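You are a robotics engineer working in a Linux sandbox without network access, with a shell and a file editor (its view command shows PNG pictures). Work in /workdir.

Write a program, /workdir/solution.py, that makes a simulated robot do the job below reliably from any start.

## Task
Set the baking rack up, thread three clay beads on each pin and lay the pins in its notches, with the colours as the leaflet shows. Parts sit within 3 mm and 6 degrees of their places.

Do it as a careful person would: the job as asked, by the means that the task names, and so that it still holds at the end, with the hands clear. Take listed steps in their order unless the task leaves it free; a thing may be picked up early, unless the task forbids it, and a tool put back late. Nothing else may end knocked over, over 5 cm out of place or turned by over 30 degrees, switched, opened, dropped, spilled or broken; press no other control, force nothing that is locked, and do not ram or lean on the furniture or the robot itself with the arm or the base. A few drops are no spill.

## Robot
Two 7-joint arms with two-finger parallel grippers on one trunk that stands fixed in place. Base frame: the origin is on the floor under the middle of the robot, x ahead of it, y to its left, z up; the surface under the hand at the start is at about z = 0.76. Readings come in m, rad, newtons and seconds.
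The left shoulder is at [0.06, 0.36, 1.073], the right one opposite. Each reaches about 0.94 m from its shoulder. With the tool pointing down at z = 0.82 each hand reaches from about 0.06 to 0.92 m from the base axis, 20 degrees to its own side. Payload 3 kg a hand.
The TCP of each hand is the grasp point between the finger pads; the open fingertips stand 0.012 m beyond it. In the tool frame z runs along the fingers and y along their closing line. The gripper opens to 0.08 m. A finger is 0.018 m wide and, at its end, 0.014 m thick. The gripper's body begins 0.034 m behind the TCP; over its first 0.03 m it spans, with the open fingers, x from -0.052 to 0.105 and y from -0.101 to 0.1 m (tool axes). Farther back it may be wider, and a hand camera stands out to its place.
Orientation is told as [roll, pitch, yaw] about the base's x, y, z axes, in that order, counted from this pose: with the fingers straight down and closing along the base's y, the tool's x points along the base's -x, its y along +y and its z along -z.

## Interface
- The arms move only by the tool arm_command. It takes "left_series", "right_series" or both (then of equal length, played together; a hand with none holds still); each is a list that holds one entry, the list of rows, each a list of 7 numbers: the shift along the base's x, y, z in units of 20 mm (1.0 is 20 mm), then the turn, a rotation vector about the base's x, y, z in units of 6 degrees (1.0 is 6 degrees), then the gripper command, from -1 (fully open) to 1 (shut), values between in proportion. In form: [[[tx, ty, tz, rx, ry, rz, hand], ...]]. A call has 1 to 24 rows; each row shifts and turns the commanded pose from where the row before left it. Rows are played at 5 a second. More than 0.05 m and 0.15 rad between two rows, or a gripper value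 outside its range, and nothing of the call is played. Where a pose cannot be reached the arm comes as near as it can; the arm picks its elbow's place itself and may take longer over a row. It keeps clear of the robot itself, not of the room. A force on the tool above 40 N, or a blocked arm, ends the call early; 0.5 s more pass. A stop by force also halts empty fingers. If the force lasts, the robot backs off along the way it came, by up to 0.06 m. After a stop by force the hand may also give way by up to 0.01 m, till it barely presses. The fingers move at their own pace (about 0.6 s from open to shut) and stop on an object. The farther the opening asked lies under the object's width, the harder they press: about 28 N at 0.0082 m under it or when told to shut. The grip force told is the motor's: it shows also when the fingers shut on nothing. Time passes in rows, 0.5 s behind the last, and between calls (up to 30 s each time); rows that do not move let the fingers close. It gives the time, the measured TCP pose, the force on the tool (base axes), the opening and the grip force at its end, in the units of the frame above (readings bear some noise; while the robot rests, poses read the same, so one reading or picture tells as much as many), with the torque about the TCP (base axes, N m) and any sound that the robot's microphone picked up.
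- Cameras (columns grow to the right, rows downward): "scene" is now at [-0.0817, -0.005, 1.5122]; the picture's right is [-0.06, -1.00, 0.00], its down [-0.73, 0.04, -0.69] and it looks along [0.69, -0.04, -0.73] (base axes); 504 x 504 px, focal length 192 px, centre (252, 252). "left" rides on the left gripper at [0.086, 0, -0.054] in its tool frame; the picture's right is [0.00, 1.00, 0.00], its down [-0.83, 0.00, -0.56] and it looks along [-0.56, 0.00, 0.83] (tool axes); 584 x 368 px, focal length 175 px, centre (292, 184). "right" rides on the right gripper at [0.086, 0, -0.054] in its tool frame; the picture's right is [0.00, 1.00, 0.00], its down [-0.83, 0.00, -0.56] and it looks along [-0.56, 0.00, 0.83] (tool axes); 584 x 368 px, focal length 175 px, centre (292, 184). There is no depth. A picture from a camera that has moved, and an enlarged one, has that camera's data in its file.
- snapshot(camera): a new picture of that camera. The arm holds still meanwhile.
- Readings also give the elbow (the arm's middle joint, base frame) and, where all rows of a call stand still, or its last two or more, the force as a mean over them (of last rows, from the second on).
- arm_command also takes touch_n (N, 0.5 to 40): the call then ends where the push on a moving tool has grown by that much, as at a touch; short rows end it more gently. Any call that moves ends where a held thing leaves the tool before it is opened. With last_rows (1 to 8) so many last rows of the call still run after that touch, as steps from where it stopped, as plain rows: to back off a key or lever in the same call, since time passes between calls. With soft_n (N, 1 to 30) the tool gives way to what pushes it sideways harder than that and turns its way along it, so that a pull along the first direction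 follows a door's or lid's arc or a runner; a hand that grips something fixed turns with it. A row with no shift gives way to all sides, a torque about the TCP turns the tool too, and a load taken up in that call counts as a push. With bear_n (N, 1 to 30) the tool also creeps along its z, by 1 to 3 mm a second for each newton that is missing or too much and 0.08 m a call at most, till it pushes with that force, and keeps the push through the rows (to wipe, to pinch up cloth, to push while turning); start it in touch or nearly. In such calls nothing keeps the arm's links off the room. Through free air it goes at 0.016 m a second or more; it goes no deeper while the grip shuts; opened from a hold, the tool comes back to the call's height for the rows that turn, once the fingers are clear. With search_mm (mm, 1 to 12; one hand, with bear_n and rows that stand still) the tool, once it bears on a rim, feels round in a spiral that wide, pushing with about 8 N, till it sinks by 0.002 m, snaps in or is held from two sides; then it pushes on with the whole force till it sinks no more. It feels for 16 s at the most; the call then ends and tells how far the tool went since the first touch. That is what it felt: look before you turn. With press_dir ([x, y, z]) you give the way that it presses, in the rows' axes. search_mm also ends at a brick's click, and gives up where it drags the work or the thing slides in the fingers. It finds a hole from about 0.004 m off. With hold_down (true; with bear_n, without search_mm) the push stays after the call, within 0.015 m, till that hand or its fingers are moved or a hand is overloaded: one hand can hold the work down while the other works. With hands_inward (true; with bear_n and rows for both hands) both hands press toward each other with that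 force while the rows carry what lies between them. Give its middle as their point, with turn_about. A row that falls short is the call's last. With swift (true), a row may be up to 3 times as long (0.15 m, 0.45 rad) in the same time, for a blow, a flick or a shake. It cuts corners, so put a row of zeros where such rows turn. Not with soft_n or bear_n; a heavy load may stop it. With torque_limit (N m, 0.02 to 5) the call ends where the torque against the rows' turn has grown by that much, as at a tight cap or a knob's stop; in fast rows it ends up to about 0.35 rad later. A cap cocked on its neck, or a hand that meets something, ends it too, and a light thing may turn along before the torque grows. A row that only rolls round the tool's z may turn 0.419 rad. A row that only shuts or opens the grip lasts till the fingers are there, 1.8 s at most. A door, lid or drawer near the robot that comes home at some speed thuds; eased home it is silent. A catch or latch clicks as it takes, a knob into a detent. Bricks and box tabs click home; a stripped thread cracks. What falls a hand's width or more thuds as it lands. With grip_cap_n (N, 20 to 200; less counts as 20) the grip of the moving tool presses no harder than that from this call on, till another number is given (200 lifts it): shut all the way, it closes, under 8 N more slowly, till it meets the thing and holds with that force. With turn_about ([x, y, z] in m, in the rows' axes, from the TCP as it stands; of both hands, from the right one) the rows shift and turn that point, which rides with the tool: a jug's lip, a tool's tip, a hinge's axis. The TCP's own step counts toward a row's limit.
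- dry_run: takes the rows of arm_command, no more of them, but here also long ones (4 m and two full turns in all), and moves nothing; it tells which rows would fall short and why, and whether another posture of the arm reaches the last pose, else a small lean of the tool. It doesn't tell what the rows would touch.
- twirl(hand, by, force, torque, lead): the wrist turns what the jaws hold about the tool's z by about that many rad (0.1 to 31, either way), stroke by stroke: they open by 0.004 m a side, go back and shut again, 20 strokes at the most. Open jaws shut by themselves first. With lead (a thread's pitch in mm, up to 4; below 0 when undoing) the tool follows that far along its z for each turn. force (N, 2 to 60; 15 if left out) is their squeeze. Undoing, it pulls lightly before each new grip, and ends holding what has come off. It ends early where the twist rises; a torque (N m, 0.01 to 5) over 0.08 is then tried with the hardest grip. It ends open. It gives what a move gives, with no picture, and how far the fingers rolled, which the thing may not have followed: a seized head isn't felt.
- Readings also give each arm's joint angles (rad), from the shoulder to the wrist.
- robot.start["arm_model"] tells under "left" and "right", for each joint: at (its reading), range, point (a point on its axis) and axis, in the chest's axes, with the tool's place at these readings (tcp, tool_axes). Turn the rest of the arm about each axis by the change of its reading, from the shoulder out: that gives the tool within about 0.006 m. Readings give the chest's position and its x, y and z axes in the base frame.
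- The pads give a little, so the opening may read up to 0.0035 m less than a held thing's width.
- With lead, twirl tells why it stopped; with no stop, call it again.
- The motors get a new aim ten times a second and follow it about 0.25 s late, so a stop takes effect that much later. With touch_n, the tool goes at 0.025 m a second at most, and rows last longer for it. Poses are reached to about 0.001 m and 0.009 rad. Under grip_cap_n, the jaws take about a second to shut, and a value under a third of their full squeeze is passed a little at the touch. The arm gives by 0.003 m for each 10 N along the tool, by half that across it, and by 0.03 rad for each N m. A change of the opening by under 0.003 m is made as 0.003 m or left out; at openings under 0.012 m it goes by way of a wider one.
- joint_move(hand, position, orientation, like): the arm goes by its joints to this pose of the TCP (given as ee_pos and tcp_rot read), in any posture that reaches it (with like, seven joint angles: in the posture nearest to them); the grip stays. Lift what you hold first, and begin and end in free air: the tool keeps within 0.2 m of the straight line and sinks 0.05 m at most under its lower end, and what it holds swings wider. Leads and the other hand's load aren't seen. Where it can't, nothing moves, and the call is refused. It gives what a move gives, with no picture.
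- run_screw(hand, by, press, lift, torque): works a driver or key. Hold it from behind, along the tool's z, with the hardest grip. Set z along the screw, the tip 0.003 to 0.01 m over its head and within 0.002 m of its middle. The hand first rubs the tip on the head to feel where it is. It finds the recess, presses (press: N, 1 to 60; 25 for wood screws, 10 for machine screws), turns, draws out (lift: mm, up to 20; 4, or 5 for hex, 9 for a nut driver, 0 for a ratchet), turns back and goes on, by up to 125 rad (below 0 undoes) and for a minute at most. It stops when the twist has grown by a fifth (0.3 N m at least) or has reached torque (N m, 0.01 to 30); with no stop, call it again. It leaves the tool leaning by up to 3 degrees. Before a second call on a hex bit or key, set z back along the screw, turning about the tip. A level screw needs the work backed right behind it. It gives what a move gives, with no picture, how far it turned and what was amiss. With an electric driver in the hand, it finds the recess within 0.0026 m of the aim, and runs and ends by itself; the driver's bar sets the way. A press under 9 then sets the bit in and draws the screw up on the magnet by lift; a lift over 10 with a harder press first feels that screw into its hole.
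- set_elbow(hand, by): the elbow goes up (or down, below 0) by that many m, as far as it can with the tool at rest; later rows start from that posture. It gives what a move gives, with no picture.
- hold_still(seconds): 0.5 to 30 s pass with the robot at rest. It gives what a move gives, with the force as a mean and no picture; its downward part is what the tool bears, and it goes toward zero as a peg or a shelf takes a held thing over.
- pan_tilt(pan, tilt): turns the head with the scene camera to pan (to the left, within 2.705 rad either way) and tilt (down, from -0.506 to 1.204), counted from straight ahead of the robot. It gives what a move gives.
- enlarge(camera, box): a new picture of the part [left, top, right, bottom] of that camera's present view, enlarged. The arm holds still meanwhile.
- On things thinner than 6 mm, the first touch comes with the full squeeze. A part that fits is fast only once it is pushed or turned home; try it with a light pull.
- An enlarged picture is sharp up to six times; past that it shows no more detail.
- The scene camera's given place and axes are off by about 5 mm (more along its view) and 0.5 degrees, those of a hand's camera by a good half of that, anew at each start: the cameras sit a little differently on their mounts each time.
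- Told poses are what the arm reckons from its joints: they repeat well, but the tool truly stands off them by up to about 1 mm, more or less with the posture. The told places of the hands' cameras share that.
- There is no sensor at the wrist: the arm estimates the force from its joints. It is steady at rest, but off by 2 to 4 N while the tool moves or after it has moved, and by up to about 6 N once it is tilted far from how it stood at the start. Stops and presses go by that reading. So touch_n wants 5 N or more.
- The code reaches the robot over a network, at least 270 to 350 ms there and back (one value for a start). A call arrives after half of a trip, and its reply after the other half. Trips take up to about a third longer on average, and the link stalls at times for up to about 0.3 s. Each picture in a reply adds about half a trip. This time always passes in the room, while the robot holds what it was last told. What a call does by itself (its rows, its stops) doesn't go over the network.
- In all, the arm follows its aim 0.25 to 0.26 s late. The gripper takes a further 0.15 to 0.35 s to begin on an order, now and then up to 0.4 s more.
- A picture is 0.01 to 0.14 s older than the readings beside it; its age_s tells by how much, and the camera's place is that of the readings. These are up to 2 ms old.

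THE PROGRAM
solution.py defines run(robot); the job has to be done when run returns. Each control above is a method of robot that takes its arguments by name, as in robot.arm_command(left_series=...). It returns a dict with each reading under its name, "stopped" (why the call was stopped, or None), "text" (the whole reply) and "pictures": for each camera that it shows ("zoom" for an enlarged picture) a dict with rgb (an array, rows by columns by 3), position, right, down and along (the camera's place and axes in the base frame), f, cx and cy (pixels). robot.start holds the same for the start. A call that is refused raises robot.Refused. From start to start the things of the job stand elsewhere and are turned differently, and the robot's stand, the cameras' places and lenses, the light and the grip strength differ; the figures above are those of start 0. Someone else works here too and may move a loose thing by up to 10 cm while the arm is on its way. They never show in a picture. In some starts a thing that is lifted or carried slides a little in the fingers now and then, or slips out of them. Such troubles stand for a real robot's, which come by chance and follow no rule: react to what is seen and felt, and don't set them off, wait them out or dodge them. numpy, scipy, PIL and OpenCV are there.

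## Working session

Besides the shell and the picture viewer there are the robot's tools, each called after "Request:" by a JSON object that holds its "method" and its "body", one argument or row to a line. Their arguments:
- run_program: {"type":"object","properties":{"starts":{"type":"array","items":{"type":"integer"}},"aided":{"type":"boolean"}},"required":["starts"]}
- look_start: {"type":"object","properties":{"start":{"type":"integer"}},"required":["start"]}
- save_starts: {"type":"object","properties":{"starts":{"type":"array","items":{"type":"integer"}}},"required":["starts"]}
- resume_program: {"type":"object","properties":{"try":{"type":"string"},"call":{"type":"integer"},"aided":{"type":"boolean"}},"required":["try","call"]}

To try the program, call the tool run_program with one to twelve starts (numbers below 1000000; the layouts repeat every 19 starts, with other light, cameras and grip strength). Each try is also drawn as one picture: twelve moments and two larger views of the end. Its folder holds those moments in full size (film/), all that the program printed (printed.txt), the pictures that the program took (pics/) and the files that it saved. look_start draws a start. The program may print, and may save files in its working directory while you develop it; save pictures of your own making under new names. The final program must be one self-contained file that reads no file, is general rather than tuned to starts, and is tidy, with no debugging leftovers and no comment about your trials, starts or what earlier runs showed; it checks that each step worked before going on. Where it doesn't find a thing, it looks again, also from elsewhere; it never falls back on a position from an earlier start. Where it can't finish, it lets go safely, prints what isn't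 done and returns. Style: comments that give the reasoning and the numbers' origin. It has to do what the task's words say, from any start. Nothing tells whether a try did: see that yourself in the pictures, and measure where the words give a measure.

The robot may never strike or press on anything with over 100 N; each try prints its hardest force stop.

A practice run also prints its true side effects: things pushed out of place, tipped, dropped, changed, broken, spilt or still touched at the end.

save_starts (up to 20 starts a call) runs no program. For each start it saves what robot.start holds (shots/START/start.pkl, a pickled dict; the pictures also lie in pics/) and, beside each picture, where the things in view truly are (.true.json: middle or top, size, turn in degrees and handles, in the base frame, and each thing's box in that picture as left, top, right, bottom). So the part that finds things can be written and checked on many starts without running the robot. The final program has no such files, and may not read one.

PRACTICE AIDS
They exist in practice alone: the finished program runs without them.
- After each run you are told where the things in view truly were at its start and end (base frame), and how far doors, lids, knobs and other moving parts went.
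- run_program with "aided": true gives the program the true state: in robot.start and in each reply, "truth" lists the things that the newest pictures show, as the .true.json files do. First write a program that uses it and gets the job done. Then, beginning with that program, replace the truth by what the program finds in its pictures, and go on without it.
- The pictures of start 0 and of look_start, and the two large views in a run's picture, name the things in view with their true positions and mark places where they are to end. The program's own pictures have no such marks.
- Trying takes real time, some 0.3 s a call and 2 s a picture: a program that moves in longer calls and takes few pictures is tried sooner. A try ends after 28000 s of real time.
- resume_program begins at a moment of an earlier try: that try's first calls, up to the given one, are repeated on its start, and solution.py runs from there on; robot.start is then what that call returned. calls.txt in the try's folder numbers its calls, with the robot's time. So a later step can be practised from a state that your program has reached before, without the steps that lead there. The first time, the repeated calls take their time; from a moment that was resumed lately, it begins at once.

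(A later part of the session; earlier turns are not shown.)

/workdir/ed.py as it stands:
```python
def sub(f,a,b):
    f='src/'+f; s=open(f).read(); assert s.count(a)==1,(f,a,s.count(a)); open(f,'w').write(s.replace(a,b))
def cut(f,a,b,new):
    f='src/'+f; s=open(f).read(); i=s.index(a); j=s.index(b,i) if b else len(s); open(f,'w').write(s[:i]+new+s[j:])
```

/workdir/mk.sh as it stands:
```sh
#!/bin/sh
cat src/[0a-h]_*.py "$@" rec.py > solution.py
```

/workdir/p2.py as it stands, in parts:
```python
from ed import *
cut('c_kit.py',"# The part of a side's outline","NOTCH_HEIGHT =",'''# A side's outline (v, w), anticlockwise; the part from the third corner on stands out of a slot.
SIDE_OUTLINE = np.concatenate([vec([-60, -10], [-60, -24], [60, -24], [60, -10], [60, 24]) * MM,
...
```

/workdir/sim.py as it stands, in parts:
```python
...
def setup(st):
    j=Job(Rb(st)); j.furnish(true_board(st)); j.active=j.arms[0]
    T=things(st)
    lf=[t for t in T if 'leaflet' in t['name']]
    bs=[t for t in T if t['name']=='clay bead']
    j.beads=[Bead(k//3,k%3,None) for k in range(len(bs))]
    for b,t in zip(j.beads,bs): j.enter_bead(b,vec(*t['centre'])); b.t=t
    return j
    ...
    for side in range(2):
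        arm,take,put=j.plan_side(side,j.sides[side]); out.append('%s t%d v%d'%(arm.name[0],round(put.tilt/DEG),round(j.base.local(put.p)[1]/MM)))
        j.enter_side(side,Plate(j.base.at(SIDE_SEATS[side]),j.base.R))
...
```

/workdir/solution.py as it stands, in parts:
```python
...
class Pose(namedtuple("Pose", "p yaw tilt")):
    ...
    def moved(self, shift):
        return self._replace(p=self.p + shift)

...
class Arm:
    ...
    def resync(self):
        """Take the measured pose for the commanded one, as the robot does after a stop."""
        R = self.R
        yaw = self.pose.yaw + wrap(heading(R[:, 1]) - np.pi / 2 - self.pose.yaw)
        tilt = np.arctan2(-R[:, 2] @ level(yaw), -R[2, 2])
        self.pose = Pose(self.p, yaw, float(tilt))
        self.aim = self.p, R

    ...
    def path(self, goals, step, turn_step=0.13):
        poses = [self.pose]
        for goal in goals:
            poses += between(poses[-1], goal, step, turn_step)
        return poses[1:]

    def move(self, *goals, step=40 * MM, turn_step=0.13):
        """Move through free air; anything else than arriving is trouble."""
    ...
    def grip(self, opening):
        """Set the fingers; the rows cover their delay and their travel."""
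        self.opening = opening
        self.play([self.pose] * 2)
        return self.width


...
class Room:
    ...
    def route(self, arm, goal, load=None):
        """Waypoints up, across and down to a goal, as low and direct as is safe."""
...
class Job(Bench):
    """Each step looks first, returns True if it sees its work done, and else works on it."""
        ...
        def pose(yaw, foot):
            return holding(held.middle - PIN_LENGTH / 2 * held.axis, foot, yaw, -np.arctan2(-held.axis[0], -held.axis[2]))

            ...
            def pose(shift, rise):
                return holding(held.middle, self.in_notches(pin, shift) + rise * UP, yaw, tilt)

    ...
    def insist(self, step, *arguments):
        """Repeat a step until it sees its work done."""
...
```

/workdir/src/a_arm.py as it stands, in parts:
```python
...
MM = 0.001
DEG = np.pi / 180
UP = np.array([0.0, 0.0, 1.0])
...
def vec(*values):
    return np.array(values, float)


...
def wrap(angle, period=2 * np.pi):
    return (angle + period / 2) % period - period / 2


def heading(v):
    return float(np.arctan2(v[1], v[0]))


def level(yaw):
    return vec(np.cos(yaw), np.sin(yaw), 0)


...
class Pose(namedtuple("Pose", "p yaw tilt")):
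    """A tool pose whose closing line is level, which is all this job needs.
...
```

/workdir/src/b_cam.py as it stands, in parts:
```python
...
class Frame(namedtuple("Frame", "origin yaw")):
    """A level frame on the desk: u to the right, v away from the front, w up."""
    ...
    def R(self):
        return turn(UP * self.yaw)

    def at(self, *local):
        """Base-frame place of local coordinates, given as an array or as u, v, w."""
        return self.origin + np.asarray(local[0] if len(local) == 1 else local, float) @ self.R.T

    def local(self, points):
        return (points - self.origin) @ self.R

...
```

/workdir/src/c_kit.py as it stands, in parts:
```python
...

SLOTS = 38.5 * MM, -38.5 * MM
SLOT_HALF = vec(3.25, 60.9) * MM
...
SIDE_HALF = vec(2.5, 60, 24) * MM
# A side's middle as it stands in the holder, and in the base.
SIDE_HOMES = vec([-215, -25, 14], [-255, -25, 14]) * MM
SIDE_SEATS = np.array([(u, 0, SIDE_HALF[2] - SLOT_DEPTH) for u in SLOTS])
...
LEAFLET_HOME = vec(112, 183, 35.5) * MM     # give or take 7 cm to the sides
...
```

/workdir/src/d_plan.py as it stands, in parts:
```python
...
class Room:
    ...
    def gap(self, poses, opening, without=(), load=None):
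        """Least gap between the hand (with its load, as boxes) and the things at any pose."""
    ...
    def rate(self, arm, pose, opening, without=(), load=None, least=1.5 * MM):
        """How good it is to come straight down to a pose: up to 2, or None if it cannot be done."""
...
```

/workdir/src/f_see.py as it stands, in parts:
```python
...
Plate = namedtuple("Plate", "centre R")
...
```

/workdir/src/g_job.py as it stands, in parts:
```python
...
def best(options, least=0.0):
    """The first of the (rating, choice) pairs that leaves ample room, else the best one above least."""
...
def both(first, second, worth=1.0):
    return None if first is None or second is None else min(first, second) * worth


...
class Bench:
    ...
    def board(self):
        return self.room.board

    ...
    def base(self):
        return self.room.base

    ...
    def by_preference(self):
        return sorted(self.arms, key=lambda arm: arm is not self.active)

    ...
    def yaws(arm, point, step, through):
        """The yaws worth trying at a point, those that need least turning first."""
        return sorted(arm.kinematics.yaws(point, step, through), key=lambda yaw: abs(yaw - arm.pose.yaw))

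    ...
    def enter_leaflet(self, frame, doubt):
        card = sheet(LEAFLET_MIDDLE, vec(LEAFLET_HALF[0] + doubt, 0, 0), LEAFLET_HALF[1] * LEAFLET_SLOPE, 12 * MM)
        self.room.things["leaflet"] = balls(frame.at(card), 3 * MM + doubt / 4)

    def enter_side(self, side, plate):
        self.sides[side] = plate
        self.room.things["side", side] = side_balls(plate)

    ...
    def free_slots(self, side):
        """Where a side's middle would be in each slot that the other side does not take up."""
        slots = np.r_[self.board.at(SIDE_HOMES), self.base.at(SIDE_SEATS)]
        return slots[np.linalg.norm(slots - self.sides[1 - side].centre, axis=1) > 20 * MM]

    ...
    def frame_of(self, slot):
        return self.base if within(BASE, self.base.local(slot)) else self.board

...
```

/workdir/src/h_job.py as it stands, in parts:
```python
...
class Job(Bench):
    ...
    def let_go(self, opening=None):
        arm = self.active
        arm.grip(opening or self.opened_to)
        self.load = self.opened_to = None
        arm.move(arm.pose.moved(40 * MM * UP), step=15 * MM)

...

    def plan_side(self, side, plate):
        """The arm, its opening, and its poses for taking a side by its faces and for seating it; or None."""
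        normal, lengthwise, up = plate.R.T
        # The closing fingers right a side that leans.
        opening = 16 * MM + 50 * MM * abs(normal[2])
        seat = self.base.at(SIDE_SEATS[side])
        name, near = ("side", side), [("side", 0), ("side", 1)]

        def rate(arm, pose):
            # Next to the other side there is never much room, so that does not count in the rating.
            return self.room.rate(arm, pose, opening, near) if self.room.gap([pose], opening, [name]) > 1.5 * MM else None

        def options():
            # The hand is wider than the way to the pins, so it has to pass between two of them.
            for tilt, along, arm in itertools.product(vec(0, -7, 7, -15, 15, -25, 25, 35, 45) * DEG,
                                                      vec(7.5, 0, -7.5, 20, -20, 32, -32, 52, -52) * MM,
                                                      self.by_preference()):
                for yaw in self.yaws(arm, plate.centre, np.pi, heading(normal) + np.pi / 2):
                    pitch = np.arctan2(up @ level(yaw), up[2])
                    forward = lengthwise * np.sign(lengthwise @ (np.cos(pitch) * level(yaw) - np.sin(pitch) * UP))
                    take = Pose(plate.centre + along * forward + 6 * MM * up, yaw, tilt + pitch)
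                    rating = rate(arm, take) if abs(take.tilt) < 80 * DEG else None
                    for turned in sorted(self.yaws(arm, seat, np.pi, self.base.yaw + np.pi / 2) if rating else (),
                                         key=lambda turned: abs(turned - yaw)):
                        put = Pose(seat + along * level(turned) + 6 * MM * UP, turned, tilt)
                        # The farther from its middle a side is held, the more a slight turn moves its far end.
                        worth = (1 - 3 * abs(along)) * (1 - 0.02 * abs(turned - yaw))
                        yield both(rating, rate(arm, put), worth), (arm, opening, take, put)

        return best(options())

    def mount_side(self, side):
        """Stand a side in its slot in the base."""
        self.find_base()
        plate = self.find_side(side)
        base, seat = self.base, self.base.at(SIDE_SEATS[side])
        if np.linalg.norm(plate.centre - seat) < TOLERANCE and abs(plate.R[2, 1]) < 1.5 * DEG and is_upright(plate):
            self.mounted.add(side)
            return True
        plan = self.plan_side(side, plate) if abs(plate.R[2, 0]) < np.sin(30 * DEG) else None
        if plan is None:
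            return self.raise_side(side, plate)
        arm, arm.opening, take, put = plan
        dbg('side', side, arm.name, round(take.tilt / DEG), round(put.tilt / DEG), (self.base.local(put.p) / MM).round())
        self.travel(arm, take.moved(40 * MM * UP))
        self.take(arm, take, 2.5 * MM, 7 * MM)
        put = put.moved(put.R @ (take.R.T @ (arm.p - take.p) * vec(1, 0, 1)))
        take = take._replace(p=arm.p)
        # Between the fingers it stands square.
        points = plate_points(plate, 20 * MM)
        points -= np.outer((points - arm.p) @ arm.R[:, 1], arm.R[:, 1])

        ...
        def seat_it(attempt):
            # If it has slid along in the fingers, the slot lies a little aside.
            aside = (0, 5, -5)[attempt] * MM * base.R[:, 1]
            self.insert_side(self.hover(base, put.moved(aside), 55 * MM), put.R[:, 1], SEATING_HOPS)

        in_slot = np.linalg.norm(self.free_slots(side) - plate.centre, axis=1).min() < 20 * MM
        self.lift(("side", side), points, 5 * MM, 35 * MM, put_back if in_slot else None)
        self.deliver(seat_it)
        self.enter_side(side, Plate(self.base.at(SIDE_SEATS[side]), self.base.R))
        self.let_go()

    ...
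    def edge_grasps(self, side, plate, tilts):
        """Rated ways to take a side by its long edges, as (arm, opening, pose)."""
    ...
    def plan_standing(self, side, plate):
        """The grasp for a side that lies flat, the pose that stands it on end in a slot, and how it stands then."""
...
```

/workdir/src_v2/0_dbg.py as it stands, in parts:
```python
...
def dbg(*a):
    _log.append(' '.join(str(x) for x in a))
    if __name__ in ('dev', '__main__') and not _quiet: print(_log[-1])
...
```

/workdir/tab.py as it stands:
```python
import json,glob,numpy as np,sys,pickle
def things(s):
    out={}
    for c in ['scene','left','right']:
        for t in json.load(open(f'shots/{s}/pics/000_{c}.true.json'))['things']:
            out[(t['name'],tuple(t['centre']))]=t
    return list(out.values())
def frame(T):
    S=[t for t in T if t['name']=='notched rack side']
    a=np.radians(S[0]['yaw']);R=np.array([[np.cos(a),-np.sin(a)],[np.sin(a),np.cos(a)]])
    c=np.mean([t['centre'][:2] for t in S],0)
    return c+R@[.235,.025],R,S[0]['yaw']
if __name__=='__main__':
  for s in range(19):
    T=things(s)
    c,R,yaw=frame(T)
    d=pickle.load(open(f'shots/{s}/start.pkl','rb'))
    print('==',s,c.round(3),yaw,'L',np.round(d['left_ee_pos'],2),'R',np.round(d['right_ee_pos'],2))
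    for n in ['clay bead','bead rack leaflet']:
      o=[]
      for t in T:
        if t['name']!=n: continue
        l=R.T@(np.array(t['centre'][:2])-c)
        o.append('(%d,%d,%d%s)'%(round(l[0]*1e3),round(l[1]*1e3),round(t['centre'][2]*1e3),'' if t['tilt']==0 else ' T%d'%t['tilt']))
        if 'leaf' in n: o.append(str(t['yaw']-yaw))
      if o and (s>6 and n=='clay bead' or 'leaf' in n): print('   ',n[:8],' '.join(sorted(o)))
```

```bash
cd /workdir && cat src/a_arm.py
```

```text
import itertools
from collections import namedtuple

import cv2
import numpy as np
from scipy import ndimage
from scipy.optimize import least_squares, linear_sum_assignment
from scipy.spatial.transform import Rotation

MM = 0.001
DEG = np.pi / 180
UP = np.array([0.0, 0.0, 1.0])


class Trouble(Exception):
    """A step did not work; the caller looks again and retries."""


class NoRoute(Trouble):
    """A hand cannot get to a pose, and has not set out for it."""


def vec(*values):
    return np.array(values, float)


def unit(v):
    return v / np.linalg.norm(v, axis=-1, keepdims=True)


def turn(rotvec):
    return cv2.Rodrigues(np.asarray(rotvec, float))[0]


def turn_between(a, b):
    """Rotation vector that takes orientation a to orientation b."""
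    return Rotation.from_matrix(b @ a.T).as_rotvec()


def wrap(angle, period=2 * np.pi):
    return (angle + period / 2) % period - period / 2


def heading(v):
    return float(np.arctan2(v[1], v[0]))


def level(yaw):
    return vec(np.cos(yaw), np.sin(yaw), 0)


# ---------------------------------------------------------------------------
# Arms
# ---------------------------------------------------------------------------

TOOL_DOWN = np.diag([-1.0, 1.0, -1.0])
FULL_OPENING = 80 * MM


class Pose(namedtuple("Pose", "p yaw tilt")):
    """A tool pose whose closing line is level, which is all this job needs.

    The camera sits behind the tool and faces along yaw.  A positive tilt
    raises the camera and leans the wrist away from it.  Yaw is not wrapped,
    since it stands for a definite winding of the last joint.
    """

    @property
    def R(self):
        return turn(UP * self.yaw) @ turn(vec(0, self.tilt, 0)) @ TOOL_DOWN

    def moved(self, shift):
        return self._replace(p=self.p + shift)

    def at_height(self, z):
        return self._replace(p=vec(self.p[0], self.p[1], z))


def between(a, b, step, turn_step):
    """Poses from a (left out) to b, no farther apart than the given steps."""
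    swing = np.hypot(b.yaw - a.yaw, b.tilt - a.tilt)
    n = int(max(1, np.ceil(np.linalg.norm(b.p - a.p) / step), np.ceil(swing / turn_step)))
    return [Pose(*(x + (y - x) * k / n for x, y in zip(a, b))) for k in range(1, n + 1)]


class Kinematics:
    """The arm model that the robot tells, used to judge poses before moving."""

    def __init__(self, model, chest):
        self.rest = np.array(model["at"])
        self.low, self.high = np.array(model["range"]).T
        self.points = np.array(model["point"]) + chest
        self.axes = unit(np.array(model["axis"]))
        self.tcp = np.array(model["tcp"]) + chest
        self.tool = np.array(model["tool_axes"]).T
        self.shoulder = self.points[0]
        # Parked, the hand is high up beside its shoulder, out of the other arm's way.
        bearing = 75 * DEG * np.sign(self.shoulder[1])
        self.parked = Pose(self.shoulder + 0.33 * level(bearing) + 0.08 * UP, bearing, 0.0)

    def forward(self, q):
        R, t = np.eye(3), np.zeros(3)
        points, axes = [], []
        for point, axis, angle in zip(self.points, self.axes, q - self.rest):
            points.append(R @ point + t)
            axes.append(R @ axis)
            R = R @ turn(axis * angle)
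            t = points[-1] - R @ point
        return R @ self.tcp + t, R @ self.tool, np.array(points), np.array(axes)

    def bearing(self, p):
        return heading(p - self.shoulder)

    def yaws(self, p, step, through=0.0):
        """The yaws, a step apart, to which the last joint can wind at p."""
        sign = np.sign(self.axes[6, 2])
        low, high = sorted(self.bearing(p) + sign * vec(self.low[6], self.high[6]))
        # With the tool tilted, the other wrist joints add to that.
        first = np.ceil((low - 1 - through) / step)
        return np.arange(through + first * step, high + 1, step)

    def solve(self, pose):
        """Elbow-up joint angles for a pose, or None where there are none."""
        R = pose.R
        if np.linalg.norm(pose.p - 0.207 * R[:, 2] - self.shoulder) > 0.81:
            return None
        bearing = self.bearing(pose.p)
        q = vec(bearing * self.axes[0, 2], 0.4, 0, 1.6, 0, 1.1,
                (pose.yaw - bearing) * np.sign(self.axes[6, 2]))
        for _ in range(40):
            p, now, points, axes = self.forward(q)
            # The seventh equation keeps the upper arm untwisted: elbow up.
            miss = np.r_[pose.p - p, 0.3 * cv2.Rodrigues(R @ now.T)[0].ravel(), -0.05 * q[2]]
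            if np.abs(miss[:6]).max() < 0.3 * MM:
                return q
            J = np.vstack([np.cross(axes, p - points).T, 0.3 * axes.T, 0.05 * np.eye(7)[2]])
            dq = np.linalg.solve(J.T @ J + 2e-4 * np.eye(7), J.T @ miss)
            q = q + dq * min(1, 0.5 / np.abs(dq).max())
        return None

    def ease(self, pose):
        """How far (rad) the pose keeps all joints from their ends; below 0 out of reach."""
        # The robot keeps hand and wrist about this far from its own column, and farther from the other arm.
        mirror = vec(1, -1, 1)
        columns = np.array([self.shoulder, self.shoulder * mirror, self.parked.p * mirror])
        tool = np.array([pose.p, pose.p - 0.207 * pose.R[:, 2]])
        if (np.linalg.norm((tool[:, None] - columns)[..., :2], axis=2) < vec(0.22, 0.29, 0.29)).any():
            return -1.0
        q = self.solve(pose)
        if q is None:
            return -1.0
        room = np.minimum(q - self.low, self.high - q)
        # The arm is fully stretched with the elbow at 0.47 rad, before its stop.
        room[3] = min(q[3] - 0.47, self.high[3] - q[3])
        return float(room.min())


class Arm:
    """Moves one hand and keeps track of its commanded pose and its readings."""

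    def __init__(self, robot, name, readings):
        self.robot, self.name, self.readings = robot, name, readings
        self.kinematics = Kinematics(robot.start["arm_model"][name],
                                     np.array(robot.start["chest position"]))
        self.opening = FULL_OPENING
        self.pose = Pose(self.p, 0.0, 0.0)
        self.resync()

    @property
    def p(self):
        return np.array(self.readings[self.name + "_ee_pos"])

    @property
    def R(self):
        return Rotation.from_euler("xyz", self.readings[self.name + "_tcp_rot"]).as_matrix() @ TOOL_DOWN

    @property
    def width(self):
        return self.readings[self.name + "_gripper_width"]

    @property
    def holds(self):
        # The thinnest part, a pin, reads 3.5 mm between the pads.
        return self.opening == 0 and self.width > 1.5 * MM

    @property
    def force(self):
        return np.array(self.readings[self.name + "_wrist_force"])

    def resync(self):
        """Take the measured pose for the commanded one, as the robot does after a stop."""
        R = self.R
        yaw = self.pose.yaw + wrap(heading(R[:, 1]) - np.pi / 2 - self.pose.yaw)
        tilt = np.arctan2(-R[:, 2] @ level(yaw), -R[2, 2])
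        self.pose = Pose(self.p, yaw, float(tilt))
        self.aim = self.p, R

    def rows(self, poses):
        p, R = self.aim
        hand = 1 - 2 * self.opening / FULL_OPENING
        rows = []
        for pose in poses:
            rows.append(np.r_[(pose.p - p) / 0.02, turn_between(R, pose.R) / (6 * DEG), hand].tolist())
            p, R = pose.p, pose.R
        return {self.name + "_series": [rows]}

    def play(self, poses, **options):
        """Play one row for each pose.  Returns why the robot stopped, or None."""
        for first in range(0, len(poses), 24):
            chunk = poses[first:first + 24]
            reply = self.robot.arm_command(**self.rows(chunk), **options)
            self.readings.update(reply)
            self.pose, self.aim = chunk[-1], (chunk[-1].p, chunk[-1].R)
            if reply["stopped"]:
                self.resync()
            if self.opening == 0 and not self.holds:
                raise Trouble(f"the {self.name} hand's fingers are empty")
            if reply["stopped"]:
                return reply["stopped"]
        return None

    def path(self, goals, step, turn_step=0.13):
        poses = [self.pose]
        for goal in goals:
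            poses += between(poses[-1], goal, step, turn_step)
        return poses[1:]

    def move(self, *goals, step=40 * MM, turn_step=0.13):
        """Move through free air; anything else than arriving is trouble."""
        for _ in range(3):
            # A last row that stands still lets the arm settle before it is read.
            stopped = self.play(self.path(goals + goals[-1:], step, turn_step))
            if stopped:
                raise Trouble(f"the {self.name} hand stopped: {stopped}")
            miss = np.linalg.norm(self.p - self.pose.p)
            if miss < 3 * MM and np.linalg.norm(turn_between(self.R, self.pose.R)) < 2 * DEG:
                return
            # A long move may end a little off; after a larger miss the way on is not known to be free.
            dbg('  miss', round(miss / MM, 1), round(np.linalg.norm(turn_between(self.R, self.pose.R)) / DEG, 1))
            self.resync()
            goals = goals[-1:]
            if miss > AMPLE_GAP:
                break
        raise Trouble(f"the {self.name} hand does not reach its pose")

    def can_follow(self, goals):
        """Whether the robot, which also keeps clear of itself, can move through these poses."""
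        # Near a stretched wrist the exact way matters, so the rows are as short as one call allows.
        paths = (self.path(goals, 40 * MM * stretch, 0.13 * stretch) for stretch in 1.2 ** np.arange(16))
        reply = self.robot.dry_run(**self.rows(next(path for path in paths if len(path) <= 24)))
        if "would fall short" in reply["text"]: dbg('  dry', reply["text"][:110])
        return "would fall short" not in reply["text"]

    @property
    def twisted(self):
        """Over many moves the elbow drifts aside, while all plans count on its being up."""
        planned = self.kinematics.solve(self.pose)
        return planned is not None and np.abs(self.readings[self.name + "_joint angles"] - planned).max() > 1.0

    def swing(self, goal):
        """Go by the joints to a pose in its planned posture; the hand swings, so it has to be far from everything."""
        orientation = Rotation.from_matrix(goal.R @ TOOL_DOWN).as_euler("xyz")
        dbg('  untwist', self.name, np.round(self.readings[self.name + "_joint angles"], 1))
        try:
            self.readings.update(self.robot.joint_move(hand=self.name, position=goal.p.tolist(),
                                                       orientation=orientation.tolist(),
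                                                       like=self.kinematics.solve(goal).tolist()))
        except self.robot.Refused:
            dbg('  untwist refused')
            return      # nothing has moved, and every route is checked for the posture as it is
        self.pose = goal
        self.resync()

    def climb(self, z):
        """Go straight up toward a height as far as the arm can, however the hand is turned."""
        while self.p[2] < z - 5 * MM:
            before, hand = self.p, 1 - 2 * self.opening / FULL_OPENING
            rows = {self.name + "_series": [[[0, 0, 1, 0, 0, 0, hand]] * 2]}
            if "would fall short" in self.robot.dry_run(**rows)["text"]:
                break
            self.readings.update(self.robot.arm_command(**rows))
            if self.p[2] < before[2] + 20 * MM:
                break
        self.resync()

    def settle(self, goal):
        """Arrive more exactly: a long move ends up to 1.5 mm and half a degree off, which a short one can make good."""
        for _ in range(3):
            self.resync()
            self.move(goal, step=10 * MM, turn_step=0.05)
            if np.linalg.norm(self.p - goal.p) < 0.6 * MM and np.linalg.norm(turn_between(self.R, goal.R)) < 0.4 * DEG:
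                break

    def feel(self, goal, step=2 * MM, touch=6):
        """Creep to a pose.  Returns whether the hand met something on the way."""
        return bool(self.play(self.path([goal], step, 0.02), touch_n=touch))

    def grip(self, opening):
        """Set the fingers; the rows cover their delay and their travel."""
        self.opening = opening
        self.play([self.pose] * 2)
        return self.width
```

```bash
cd /workdir && sed -i 's/arm,take,put=j.plan_side(side,j.sides\[side\]);/arm,op,take,put=j.plan_side(side,j.sides[side]);/' sim.py && cat > t_fall.py <<'EOF'
from sim import *
for st in map(int,sys.argv[1:]):
    j=setup(st); j.leaflet=Frame(j.board.at(LEAFLET_HOME), j.board.yaw); j.enter_leaflet(j.leaflet,0)
    for side in (0,1):
        out=[]
        if side==1: j.enter_side(0,Plate(j.base.at(SIDE_SEATS[0]),j.base.R))
        keep=j.sides[side]
        for name,(u,v,w,yaw) in dict(onbase=(-10,0,2.5,90),corr=(-90,-20,-11.5,90),open=(-30,-130,-11.5,0),open2=(120,-40,-11.5,90)).items():
            for flip in (1,):
                y=j.board.yaw+yaw*DEG
                pl=Plate(j.board.at(vec(u,v,w)*MM),np.c_[UP*flip,level(y),np.cross(UP*flip,level(y))])
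                j.enter_side(side,pl); t0=time.time()
                p=j.plan_standing(side,pl)
                if p: out.append('%s: %s t%d->%d slot %s (%.0fs)'%(name,p[0].name[0],p[2].tilt/DEG,p[3].tilt/DEG,(j.board.local(p[4].centre)/MM).round()[0],time.time()-t0))
                else:
                    g=best(j.edge_grasps(side,pl,vec(0,15,-15,30)*DEG))
                    out.append('%s: none, edge %s (%.0fs)'%(name,g and g[0].name[0],time.time()-t0))
        j.enter_side(side,keep)
        print(st,side,out)
EOF
(timeout 550 python sim.py 0 3 4 7 8 1 10 2 5 9 > /tmp/a.txt 2>&1 &) ; timeout 550 python t_fall.py 0 3 4 7 8 1 10 2 5 9; cat /tmp/a.txt
```

```text
0 0 ['onbase: r t35->-55 slot 38.0 (0s)', 'corr: none, edge None (0s)', 'open: l t35->-55 slot 38.0 (0s)', 'open2: r t35->-55 slot 38.0 (1s)']
0 1 ['onbase: none, edge None (0s)', 'corr: none, edge None (0s)', 'open: none, edge l (0s)', 'open2: none, edge l (1s)']
3 0 ['onbase: r t35->-55 slot 38.0 (0s)', 'corr: none, edge None (0s)', 'open: l t-14->75 slot 38.0 (0s)', 'open2: r t35->-55 slot 38.0 (0s)']
3 1 ['onbase: none, edge None (0s)', 'corr: none, edge None (0s)', 'open: none, edge l (0s)', 'open2: none, edge r (0s)']
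4 0 ['onbase: r t35->-55 slot 38.0 (0s)', 'corr: none, edge None (0s)', 'open: l t35->-55 slot 38.0 (0s)', 'open2: r t35->-55 slot 38.0 (0s)']
4 1 ['onbase: none, edge None (0s)', 'corr: none, edge None (0s)', 'open: none, edge l (0s)', 'open2: none, edge l (1s)']
7 0 ['onbase: r t35->-55 slot 38.0 (0s)', 'corr: none, edge None (0s)', 'open: r t-14->75 slot 38.0 (0s)', 'open2: r t35->-55 slot 38.0 (1s)']
7 1 ['onbase: none, edge None (0s)', 'corr: none, edge None (0s)', 'open: none, edge l (0s)', 'open2: none, edge l (0s)']
8 0 ['onbase: r t35->-55 slot 38.0 (0s)', 'corr: none, edge None (0s)', 'open: l t35->-55 slot 38.0 (0s)', 'open2: r t35->-55 slot 38.0 (0s)']
8 1 ['onbase: none, edge None (0s)', 'corr: none, edge None (0s)', 'open: none, edge l (0s)', 'open2: none, edge l (0s)']
1 0 ['onbase: l t35->-55 slot -215.0 (0s)', 'corr: none, edge None (0s)', 'open: l t-14->75 slot -215.0 (1s)', 'open2: r t35->-55 slot 38.0 (0s)']
1 1 ['onbase: none, edge None (0s)', 'corr: none, edge None (0s)', 'open: none, edge l (0s)', 'open2: none, edge l (1s)']
10 0 ['onbase: l t35->-55 slot -215.0 (0s)', 'corr: none, edge None (0s)', 'open: l t25->-65 slot -215.0 (1s)', 'open2: l t35->-55 slot -215.0 (0s)']
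10 1 ['onbase: none, edge None (0s)', 'corr: none, edge None (0s)', 'open: none, edge l (0s)', 'open2: none, edge l (1s)']
2 0 ['onbase: l t35->-55 slot -215.0 (0s)', 'corr: none, edge None (0s)', 'open: r t-14->75 slot 38.0 (1s)', 'open2: l t35->-55 slot -215.0 (0s)']
2 1 ['onbase: none, edge None (0s)', 'corr: none, edge None (0s)', 'open: l t25->-65 slot -215.0 (1s)', 'open2: none, edge r (0s)']
5 0 ['onbase: l t35->-55 slot -215.0 (0s)', 'corr: none, edge None (0s)', 'open: none, edge None (0s)', 'open2: l t35->-55 slot -215.0 (0s)']
5 1 ['onbase: none, edge None (0s)', 'corr: none, edge None (0s)', 'open: none, edge None (0s)', 'open2: none, edge r (0s)']
9 0 ['onbase: l t35->-55 slot -215.0 (0s)', 'corr: none, edge None (0s)', 'open: l t35->-55 slot -215.0 (0s)', 'open2: l t35->-55 slot -215.0 (0s)']
9 1 ['onbase: none, edge None (0s)', 'corr: none, edge None (0s)', 'open: l t-14->75 slot -215.0 (0s)', 'open2: l t-14->75 slot -215.0 (1s)']
```

```bash
cd /workdir && cat > t_fall2.py <<'EOF'
from sim import *
for st in map(int,sys.argv[1:]):
    j=setup(st); j.leaflet=Frame(j.board.at(LEAFLET_HOME), j.board.yaw); j.enter_leaflet(j.leaflet,0)
    side=1
    j.enter_side(0,Plate(j.base.at(SIDE_SEATS[0]),j.base.R))
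    j.room.things.pop(('side',1))
    print('layout',st)
    for slot in j.free_slots(1):
        fr=j.frame_of(slot); mid=slot+(SIDE_HALF[1]-SIDE_HALF[2])*UP
        fits=[]
        for arm in j.arms:
            for tilt in (-55,-65,75):
                for along in (20,54):
                    for yaw in j.yaws(arm,slot,np.pi,fr.yaw):
                        r=j.room.rate(arm,Pose(mid+along*MM*UP,yaw,tilt*DEG),62*MM)
                        if r: fits.append('%s%d/%d/%d:%.1f'%(arm.name[0],tilt,along,round(wrap(yaw-fr.yaw)/DEG),r))
        on=[]
        for sg in (1,-1):
            up=sg*fr.R[:,1]; R=np.c_[np.cross(UP,up),UP,up]
            pl=Plate(mid,R); j.enter_side(1,pl); p=j.plan_side(1,pl); j.room.things.pop(('side',1))
            on.append(p and '%s %d->%d'%(p[0].name[0],p[2].tilt/DEG,p[3].tilt/DEG))
        print('  slot',(j.board.local(slot)/MM).round()[0],sorted(set(fits)),on)
EOF
python t_fall2.py 0 3 7 1 10 2 5 9
```

```text
layout 0
  slot -215.0 [] [None, None]
  slot -255.0 [] [None, None]
  slot -38.0 ['l-55/54/0:1.7', 'l75/54/0:2.0'] [None, None]
layout 3
  slot -215.0 [] [None, None]
  slot -255.0 [] [None, None]
  slot -38.0 ['l75/54/0:2.0', 'r-55/20/-180:1.4', 'r-55/54/-180:2.0', 'r-65/54/-180:1.6'] [None, None]
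layout 7
  slot -215.0 [] [None, None]
  slot -255.0 [] [None, None]
  slot -38.0 ['l75/54/0:2.0', 'r-55/20/-180:1.4', 'r-55/54/-180:2.0', 'r-65/54/-180:1.6', 'r75/54/0:1.9'] [None, None]
layout 1
  slot -215.0 ['l-55/20/0:2.0', 'l-55/54/0:2.0', 'l-65/20/0:2.0', 'l-65/54/0:2.0', 'l75/20/-180:2.0', 'l75/54/-180:2.0'] [None, None]
  slot -255.0 ['l-55/20/0:2.0', 'l-55/54/0:2.0', 'l-65/20/0:2.0', 'l-65/54/0:2.0', 'l75/20/-180:2.0', 'l75/54/-180:2.0'] [None, None]
  slot -38.0 ['l-55/54/0:1.7', 'r-55/20/-180:1.4', 'r-55/54/-180:2.0', 'r-65/54/-180:1.6', 'r75/54/0:2.0'] [None, None]
layout 10
  slot -215.0 ['l-55/20/0:2.0', 'l-55/54/0:2.0', 'l-65/20/0:2.0', 'l-65/54/0:2.0', 'l75/20/-180:2.0', 'l75/54/-180:2.0'] ['l -55->35', None]
  slot -255.0 ['l-55/20/0:2.0', 'l-55/54/0:2.0', 'l-65/20/0:2.0', 'l-65/54/0:2.0', 'l75/20/-180:2.0', 'l75/54/-180:2.0'] ['l -55->35', None]
  slot -39.0 ['l-55/54/0:1.7', 'l75/54/0:2.0', 'r-55/20/-180:1.4', 'r-55/54/-180:2.0', 'r-65/54/-180:1.6', 'r75/54/0:2.0'] [None, None]
layout 2
  slot -215.0 ['l-55/20/0:2.0', 'l-55/54/0:2.0', 'l-65/20/0:2.0', 'l-65/54/0:2.0', 'l75/20/-180:2.0', 'l75/54/-180:2.0'] ['l -55->35', 'l -55->35']
  slot -255.0 ['l-55/20/0:2.0', 'l-55/54/0:2.0', 'l-65/20/0:2.0', 'l-65/54/0:2.0', 'l75/20/-180:2.0', 'l75/54/-180:2.0'] ['l -55->35', 'l -65->25']
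  slot -38.0 ['l-55/54/0:1.7', 'l75/54/0:2.0', 'r-55/20/-180:1.4', 'r-55/54/-180:2.0', 'r-65/54/-180:1.6', 'r75/54/0:2.0'] [None, None]
layout 5
  slot -215.0 ['l-55/20/0:2.0', 'l-55/54/0:2.0', 'l-65/20/0:2.0', 'l-65/54/0:2.0', 'l75/20/-180:2.0', 'l75/54/-180:2.0'] ['l -55->35', 'l -55->35']
  slot -255.0 ['l-55/20/0:2.0', 'l-55/54/0:2.0', 'l-65/20/0:2.0', 'l-65/54/0:2.0', 'l75/20/-180:2.0', 'l75/54/-180:2.0'] ['l -55->35', 'l -65->25']
  slot -38.0 ['l-55/54/0:1.7', 'l75/54/0:2.0', 'r-55/20/-180:1.0', 'r-55/54/-180:1.9', 'r-65/54/-180:1.4', 'r75/54/0:1.9'] [None, None]
layout 9
  slot -215.0 ['l-55/20/0:2.0', 'l-55/54/0:2.0', 'l-65/20/0:2.0', 'l-65/54/0:2.0', 'l75/20/-180:2.0', 'l75/54/-180:2.0'] ['l -55->35', 'l -55->35']
  slot -255.0 ['l-55/20/0:2.0', 'l-55/54/0:2.0', 'l-65/20/0:2.0', 'l-65/54/0:2.0', 'l75/20/-180:2.0', 'l75/54/-180:2.0'] [None, 'l -65->25']
  slot -38.0 ['l-55/54/0:1.7', 'l75/54/0:2.0'] [None, None]
```

View /workdir/start0/pics/000_scene.png

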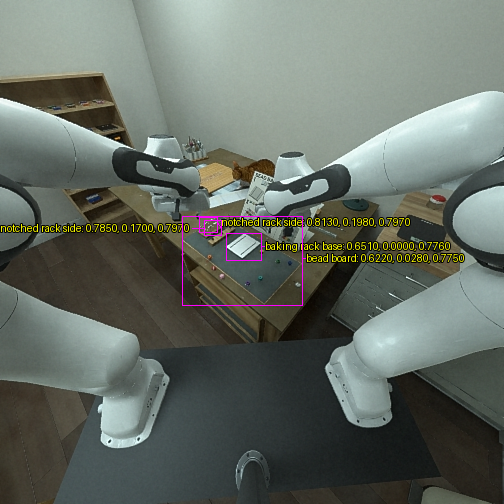

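```bash
cd /workdir && cat /tmp/a.txt; python - <<'EOF'
from ed import *
sub('c_kit.py','SLOTS = 38.5 * MM, -38.5 * MM','SLOTS = -38.5 * MM, 38.5 * MM      # the one by the pins comes first: a fallen side can be stood up only in the other')
EOF
grep -n '"side", 0\|"side", 1' src/*.py; sed -i 's/onbase=(-10,0,2.5,90)/onbase=(25,0,2.5,90)/' t_fall.py; (timeout 550 python sim.py 0 3 4 7 8 1 10 2 5 9 > /tmp/a.txt 2>&1 &) ; timeout 550 python t_fall.py 0 3 4 7 8 1 10 2 5 9; sleep 20; cat /tmp/a.txt
```

```text
0 9 1.5 ['l t0 v32', 'l t0 v7']
3 9 3.1 ['l t0 v-32', 'l t0 v-52', '[-174.  -67.   -4.] 1.68']
4 9 1.8 ['l t0 v-32', 'l t0 v7']
7 8 1.3 ['l t0 v-32', 'l t0 v-52']
8 9 1.6 ['l t0 v-32', 'l t0 v-52']
1 9 3.6 ['l t0 v32', 'l t0 v7']
10 9 2.9 ['l t0 v32', 'l t0 v7', '[270. 123. -13.] 0.00']
2 9 7.2 ['l t0 v32', 'l t0 v7', '[  88. -204.  -13.] 1.60', '[-101.   34.   -4.] 0.00']
5 9 10.9 ['l t0 v32', 'l t0 v8', '[   3. -145.   -4.] 1.65', '[-183.    1.   -4.] 1.75', '[250. 152. -13.] 0.00', '[ -39. -176.   -4.] 1.42']
9 9 3.4 ['l t0 v32', 'l t0 v7', '[266. 156. -13.] 0.00']
src/h_job.py:109:        name, near = ("side", side), [("side", 0), ("side", 1)]
src/h_job.py:484:        rack = [name, ("side", 0)]
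src/h_job.py:603:        opening, rack = 26 * MM, [("pin", k) for k in range(3)] + [("side", 0), ("side", 1)]
0 0 ['onbase: none, edge l (1s)', 'corr: none, edge None (0s)', 'open: none, edge l (1s)', 'open2: none, edge l (1s)']
0 1 ['onbase: r t35->-55 slot 38.0 (1s)', 'corr: none, edge None (0s)', 'open: l t35->-55 slot 38.0 (0s)', 'open2: r t35->-55 slot 38.0 (1s)']
3 0 ['onbase: none, edge l (1s)', 'corr: none, edge None (0s)', 'open: none, edge l (1s)', 'open2: none, edge l (1s)']
3 1 ['onbase: r t35->-55 slot 38.0 (1s)', 'corr: none, edge None (0s)', 'open: l t-14->75 slot 38.0 (0s)', 'open2: r t35->-55 slot 38.0 (0s)']
4 0 ['onbase: none, edge l (1s)', 'corr: none, edge None (0s)', 'open: none, edge l (1s)', 'open2: none, edge l (1s)']
4 1 ['onbase: r t35->-55 slot 38.0 (1s)', 'corr: none, edge None (0s)', 'open: l t35->-55 slot 38.0 (0s)', 'open2: r t35->-55 slot 38.0 (0s)']
7 0 ['onbase: none, edge r (1s)', 'corr: none, edge None (0s)', 'open: none, edge l (1s)', 'open2: none, edge l (1s)']
7 1 ['onbase: r t35->-55 slot 38.0 (1s)', 'corr: none, edge None (0s)', 'open: r t-14->75 slot 38.0 (0s)', 'open2: r t35->-55 slot 38.0 (1s)']
8 0 ['onbase: none, edge l (1s)', 'corr: none, edge None (0s)', 'open: none, edge l (1s)', 'open2: none, edge l (1s)']
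8 1 ['onbase: r t35->-55 slot 38.0 (1s)', 'corr: none, edge None (0s)', 'open: l t35->-55 slot 38.0 (0s)', 'open2: r t35->-55 slot 38.0 (0s)']
1 0 ['onbase: none, edge l (1s)', 'corr: none, edge None (0s)', 'open: none, edge l (1s)', 'open2: none, edge l (1s)']
1 1 ['onbase: l t35->-55 slot -215.0 (1s)', 'corr: none, edge None (0s)', 'open: r t-14->75 slot 38.0 (1s)', 'open2: r t35->-55 slot 38.0 (0s)']
10 0 ['onbase: l t35->-55 slot -215.0 (0s)', 'corr: none, edge None (0s)', 'open: l t25->-65 slot -215.0 (1s)', 'open2: l t35->-55 slot -215.0 (0s)']
10 1 ['onbase: l t35->-55 slot -215.0 (1s)', 'corr: none, edge None (0s)', 'open: l t25->-65 slot -215.0 (1s)', 'open2: l t35->-55 slot -215.0 (0s)']
2 0 ['onbase: l t35->-55 slot -215.0 (0s)', 'corr: none, edge None (0s)', 'open: l t25->-65 slot -215.0 (1s)', 'open2: l t35->-55 slot -215.0 (0s)']
2 1 ['onbase: l t25->-65 slot -215.0 (2s)', 'corr: none, edge None (0s)', 'open: l t25->-65 slot -215.0 (2s)', 'open2: l t35->-55 slot -215.0 (0s)']
5 0 ['onbase: l t35->-55 slot -215.0 (0s)', 'corr: none, edge None (0s)', 'open: none, edge None (0s)', 'open2: l t35->-55 slot -215.0 (0s)']
5 1 ['onbase: l t25->-65 slot -215.0 (1s)', 'corr: none, edge None (0s)', 'open: none, edge None (0s)', 'open2: l t35->-55 slot -215.0 (0s)']
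9 0 ['onbase: l t35->-55 slot -215.0 (0s)', 'corr: none, edge None (0s)', 'open: l t35->-55 slot -215.0 (0s)', 'open2: l t35->-55 slot -215.0 (0s)']
9 1 ['onbase: l t25->-65 slot -215.0 (1s)', 'corr: none, edge None (0s)', 'open: l t35->-55 slot -215.0 (0s)', 'open2: l t35->-55 slot -215.0 (0s)']
Traceback (most recent call last):
  File "/workdir/sim.py", line 20, in <module>
    arm,op,take,put=j.plan_side(side,j.sides[side]); out.append('%s t%d v%d'%(arm.name[0],round(put.tilt/DEG),round(j.base.local(put.p)[1]/MM)))
    ^^^^^^^^^^^^^^^
TypeError: cannot unpack non-iterable NoneType object
```

```bash
cd /workdir && python - <<'EOF'
from ed import *
sub('c_kit.py','SLOTS = -38.5 * MM, 38.5 * MM      # the one by the pins comes first: a fallen side can be stood up only in the other',
 '# The slot by the pins is filled first, so that the roomy one stays free for righting a side that has fallen.\nSLOTS = -38.5 * MM, 38.5 * MM')
sub('c_kit.py','SIDE_HOMES = vec([-215, -25, 14], [-255, -25, 14]) * MM','SIDE_HOMES = vec([-255, -25, 14], [-215, -25, 14]) * MM')
sub('h_job.py','rack = [name, ("side", 0)]','rack = [name, ("side", 1)]')
cut('h_job.py','    def plan_side(self, side, plate):','    def mount_side','''    def plan_side(self, side, plate):
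        """The arm, its opening, its poses for taking a side by its faces and for seating it, and the seat; or None."""
        normal, lengthwise, up = plate.R.T
        # The closing fingers right a side that leans.
        opening = 16 * MM + 50 * MM * abs(normal[2])
        name, near = ("side", side), [("side", 0), ("side", 1)]

        def rate(arm, pose):
            # Next to the other side there is never much room, so that does not count in the rating.
            return self.room.rate(arm, pose, opening, near) if self.room.gap([pose], opening, [name]) > 1.5 * MM else None

        def options(k):
            seat = self.base.at(SIDE_SEATS[k])
            # The hand is wider than the way to the pins, so it has to pass between two of them.
            for tilt, along, arm in itertools.product(vec(0, -7, 7, -15, 15, -25, 25, 35, 45) * DEG,
                                                      vec(7.5, 0, -7.5, 20, -20, 32, -32, 52, -52) * MM,
                                                      self.by_preference()):
                for yaw in self.yaws(arm, plate.centre, np.pi, heading(normal) + np.pi / 2):
                    pitch = np.arctan2(up @ level(yaw), up[2])
                    forward = lengthwise * np.sign(lengthwise @ (np.cos(pitch) * level(yaw) - np.sin(pitch) * UP))
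                    take = Pose(plate.centre + along * forward + 6 * MM * up, yaw, tilt + pitch)
                    rating = rate(arm, take) if abs(take.tilt) < 80 * DEG else None
                    for turned in sorted(self.yaws(arm, seat, np.pi, self.base.yaw + np.pi / 2) if rating else (),
                                         key=lambda turned: abs(turned - yaw)):
                        put = Pose(seat + along * level(turned) + 6 * MM * UP, turned, tilt)
                        # The farther from its middle a side is held, the more a slight turn moves its far end.
                        worth = (1 - 3 * abs(along)) * (1 - 0.02 * abs(turned - yaw))
                        yield both(rating, rate(arm, put), worth), (arm, opening, take, put, k)

        # Where no grasp suits the slot by the pins, the other slot serves for changing the grasp.
        return best(options(side)) or (best(options(1)) if side == 0 else None)

''')
sub('h_job.py','arm, arm.opening, take, put = plan\n        dbg(\'side\', side,','arm, arm.opening, take, put, k = plan\n        dbg(\'side\', side, k,')
sub('h_job.py','self.enter_side(side, Plate(self.base.at(SIDE_SEATS[side]), self.base.R))\n        self.let_go()','self.enter_side(side, Plate(self.base.at(SIDE_SEATS[k]), self.base.R))\n        self.let_go()')
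EOF
sed -i 's/arm,op,take,put=j.plan_side(side,j.sides\[side\]);/arm,op,take,put,k=j.plan_side(side,j.sides[side]); assert k==side;/' sim.py
(timeout 550 python sim.py 0 3 4 7 8 1 10 2 5 9 > /tmp/a.txt 2>&1 &) ; timeout 550 python t_fall.py 0 3 7 1 10 2 5 9; sleep 20; cat /tmp/a.txt
```

```text
0 0 ['onbase: r t35->-55 slot 38.0 (0s)', 'corr: none, edge None (0s)', 'open: l t35->-55 slot 38.0 (1s)', 'open2: r t35->-55 slot 38.0 (1s)']
0 1 ['onbase: r t35->-55 slot 38.0 (1s)', 'corr: none, edge None (0s)', 'open: l t35->-55 slot 38.0 (0s)', 'open2: r t35->-55 slot 38.0 (1s)']
3 0 ['onbase: r t35->-55 slot -38.0 (0s)', 'corr: none, edge None (0s)', 'open: l t-14->75 slot -38.0 (1s)', 'open2: r t35->-55 slot -38.0 (0s)']
3 1 ['onbase: r t35->-55 slot 38.0 (1s)', 'corr: none, edge None (0s)', 'open: l t-14->75 slot 38.0 (0s)', 'open2: r t35->-55 slot 38.0 (0s)']
7 0 ['onbase: r t35->-55 slot -38.0 (0s)', 'corr: none, edge None (0s)', 'open: r t-14->75 slot -38.0 (1s)', 'open2: r t35->-55 slot 38.0 (1s)']
7 1 ['onbase: r t35->-55 slot 38.0 (1s)', 'corr: none, edge None (0s)', 'open: r t-14->75 slot 38.0 (0s)', 'open2: r t35->-55 slot 38.0 (1s)']
1 0 ['onbase: l t35->-55 slot -255.0 (1s)', 'corr: none, edge None (0s)', 'open: l t-14->75 slot -255.0 (2s)', 'open2: r t35->-55 slot -38.0 (0s)']
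1 1 ['onbase: l t35->-55 slot -255.0 (1s)', 'corr: none, edge None (0s)', 'open: r t-14->75 slot 38.0 (1s)', 'open2: r t35->-55 slot 38.0 (0s)']
10 0 ['onbase: l t35->-55 slot -255.0 (0s)', 'corr: none, edge None (0s)', 'open: l t25->-65 slot -255.0 (1s)', 'open2: l t35->-55 slot -255.0 (0s)']
10 1 ['onbase: l t35->-55 slot -255.0 (1s)', 'corr: none, edge None (0s)', 'open: l t25->-65 slot -255.0 (1s)', 'open2: l t35->-55 slot -255.0 (0s)']
2 0 ['onbase: l t35->-55 slot -255.0 (0s)', 'corr: none, edge None (0s)', 'open: r t-14->75 slot 38.0 (2s)', 'open2: l t35->-55 slot -255.0 (0s)']
2 1 ['onbase: l t25->-65 slot -255.0 (2s)', 'corr: none, edge None (0s)', 'open: l t25->-65 slot -255.0 (2s)', 'open2: l t35->-55 slot -255.0 (0s)']
5 0 ['onbase: l t35->-55 slot -255.0 (0s)', 'corr: none, edge None (0s)', 'open: none, edge None (0s)', 'open2: l t35->-55 slot -255.0 (0s)']
5 1 ['onbase: l t25->-65 slot -255.0 (1s)', 'corr: none, edge None (0s)', 'open: none, edge None (0s)', 'open2: l t35->-55 slot -255.0 (0s)']
9 0 ['onbase: l t35->-55 slot -255.0 (0s)', 'corr: none, edge None (0s)', 'open: l t35->-55 slot -255.0 (0s)', 'open2: l t35->-55 slot -255.0 (0s)']
9 1 ['onbase: l t25->-65 slot -215.0 (1s)', 'corr: none, edge None (0s)', 'open: l t35->-55 slot -215.0 (0s)', 'open2: l t35->-55 slot -215.0 (0s)']
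0 9 1.4 ['l t0 v7', 'l t0 v32']
3 9 3.1 ['l t0 v-52', 'l t0 v-32', '[-174.  -67.   -4.] 1.68']
4 9 1.8 ['l t0 v7', 'l t0 v-32']
7 8 1.3 ['l t0 v-52', 'l t0 v-32']
8 9 1.6 ['l t0 v-52', 'l t0 v-32']
1 9 3.5 ['l t0 v7', 'l t0 v32']
10 9 2.7 ['l t0 v7', 'l t0 v32', '[270. 123. -13.] 0.00']
2 9 7.3 ['l t0 v7', 'l t0 v32', '[  88. -204.  -13.] 1.60', '[-101.   34.   -4.] 0.00']
5 9 11.1 ['l t0 v8', 'l t0 v32', '[   3. -145.   -4.] 1.65', '[-183.    1.   -4.] 1.75', '[250. 152. -13.] 0.00', '[ -39. -176.   -4.] 1.42']
9 9 3.1 ['l t0 v7', 'l t0 v32', '[266. 156. -13.] 0.00']
```

```bash
cd /workdir && cat > x_drop.py <<'EOF'
def run(robot):
    job = Job(robot)
    rng = np.random.default_rng(int(abs(robot.start['pictures']['scene']['position'][0])*1e6))
    for step in job.calibrate, job.find_kit, job.read_colours, job.survey:
        job.insist(step)
    hover = job.hover
    def drop(base, pose, rise):
        job.hover = hover
        arm = job.active
        poses = arm.path(job.room.route(arm, pose.moved(rise * UP), job.load), 40 * MM) + [pose.moved(rise * UP)] * 2
        k = rng.integers(1, len(poses) - 2)
        rows = np.array(arm.rows(poses[:k + 3])[arm.name + '_series'][0]); rows[k:, 6] = 0.5
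        arm.readings.update(robot.arm_command(**{arm.name + '_series': [rows[:24].tolist()]}))
        arm.opening = 20 * MM; arm.resync()
        arm.move(arm.pose.moved(40 * MM * UP))
        dbg('DROP', k, len(poses), 'call', len(robot.log))
        arm.grip(0.0)
    def truth():
        dbg('TRUTH', [((job.board.local(np.array(t['centre'])) / MM).round().tolist(), t['tilt']) for t in job.active.readings['truth'] if 'side' in t['name']])
    for side in range(2):
        job.hover = drop
        try: job.insist(job.mount_side, side)
        except Trouble as t:
            print('FAILED', side, t); break
        finally: truth()
        print('mounted', side, job.active.readings['time_s'])
    job.insist(job.withdraw)
EOF
./mk.sh x_drop.py && python -c "import ast;ast.parse(open('solution.py').read())"
```

```text
(no output)
```

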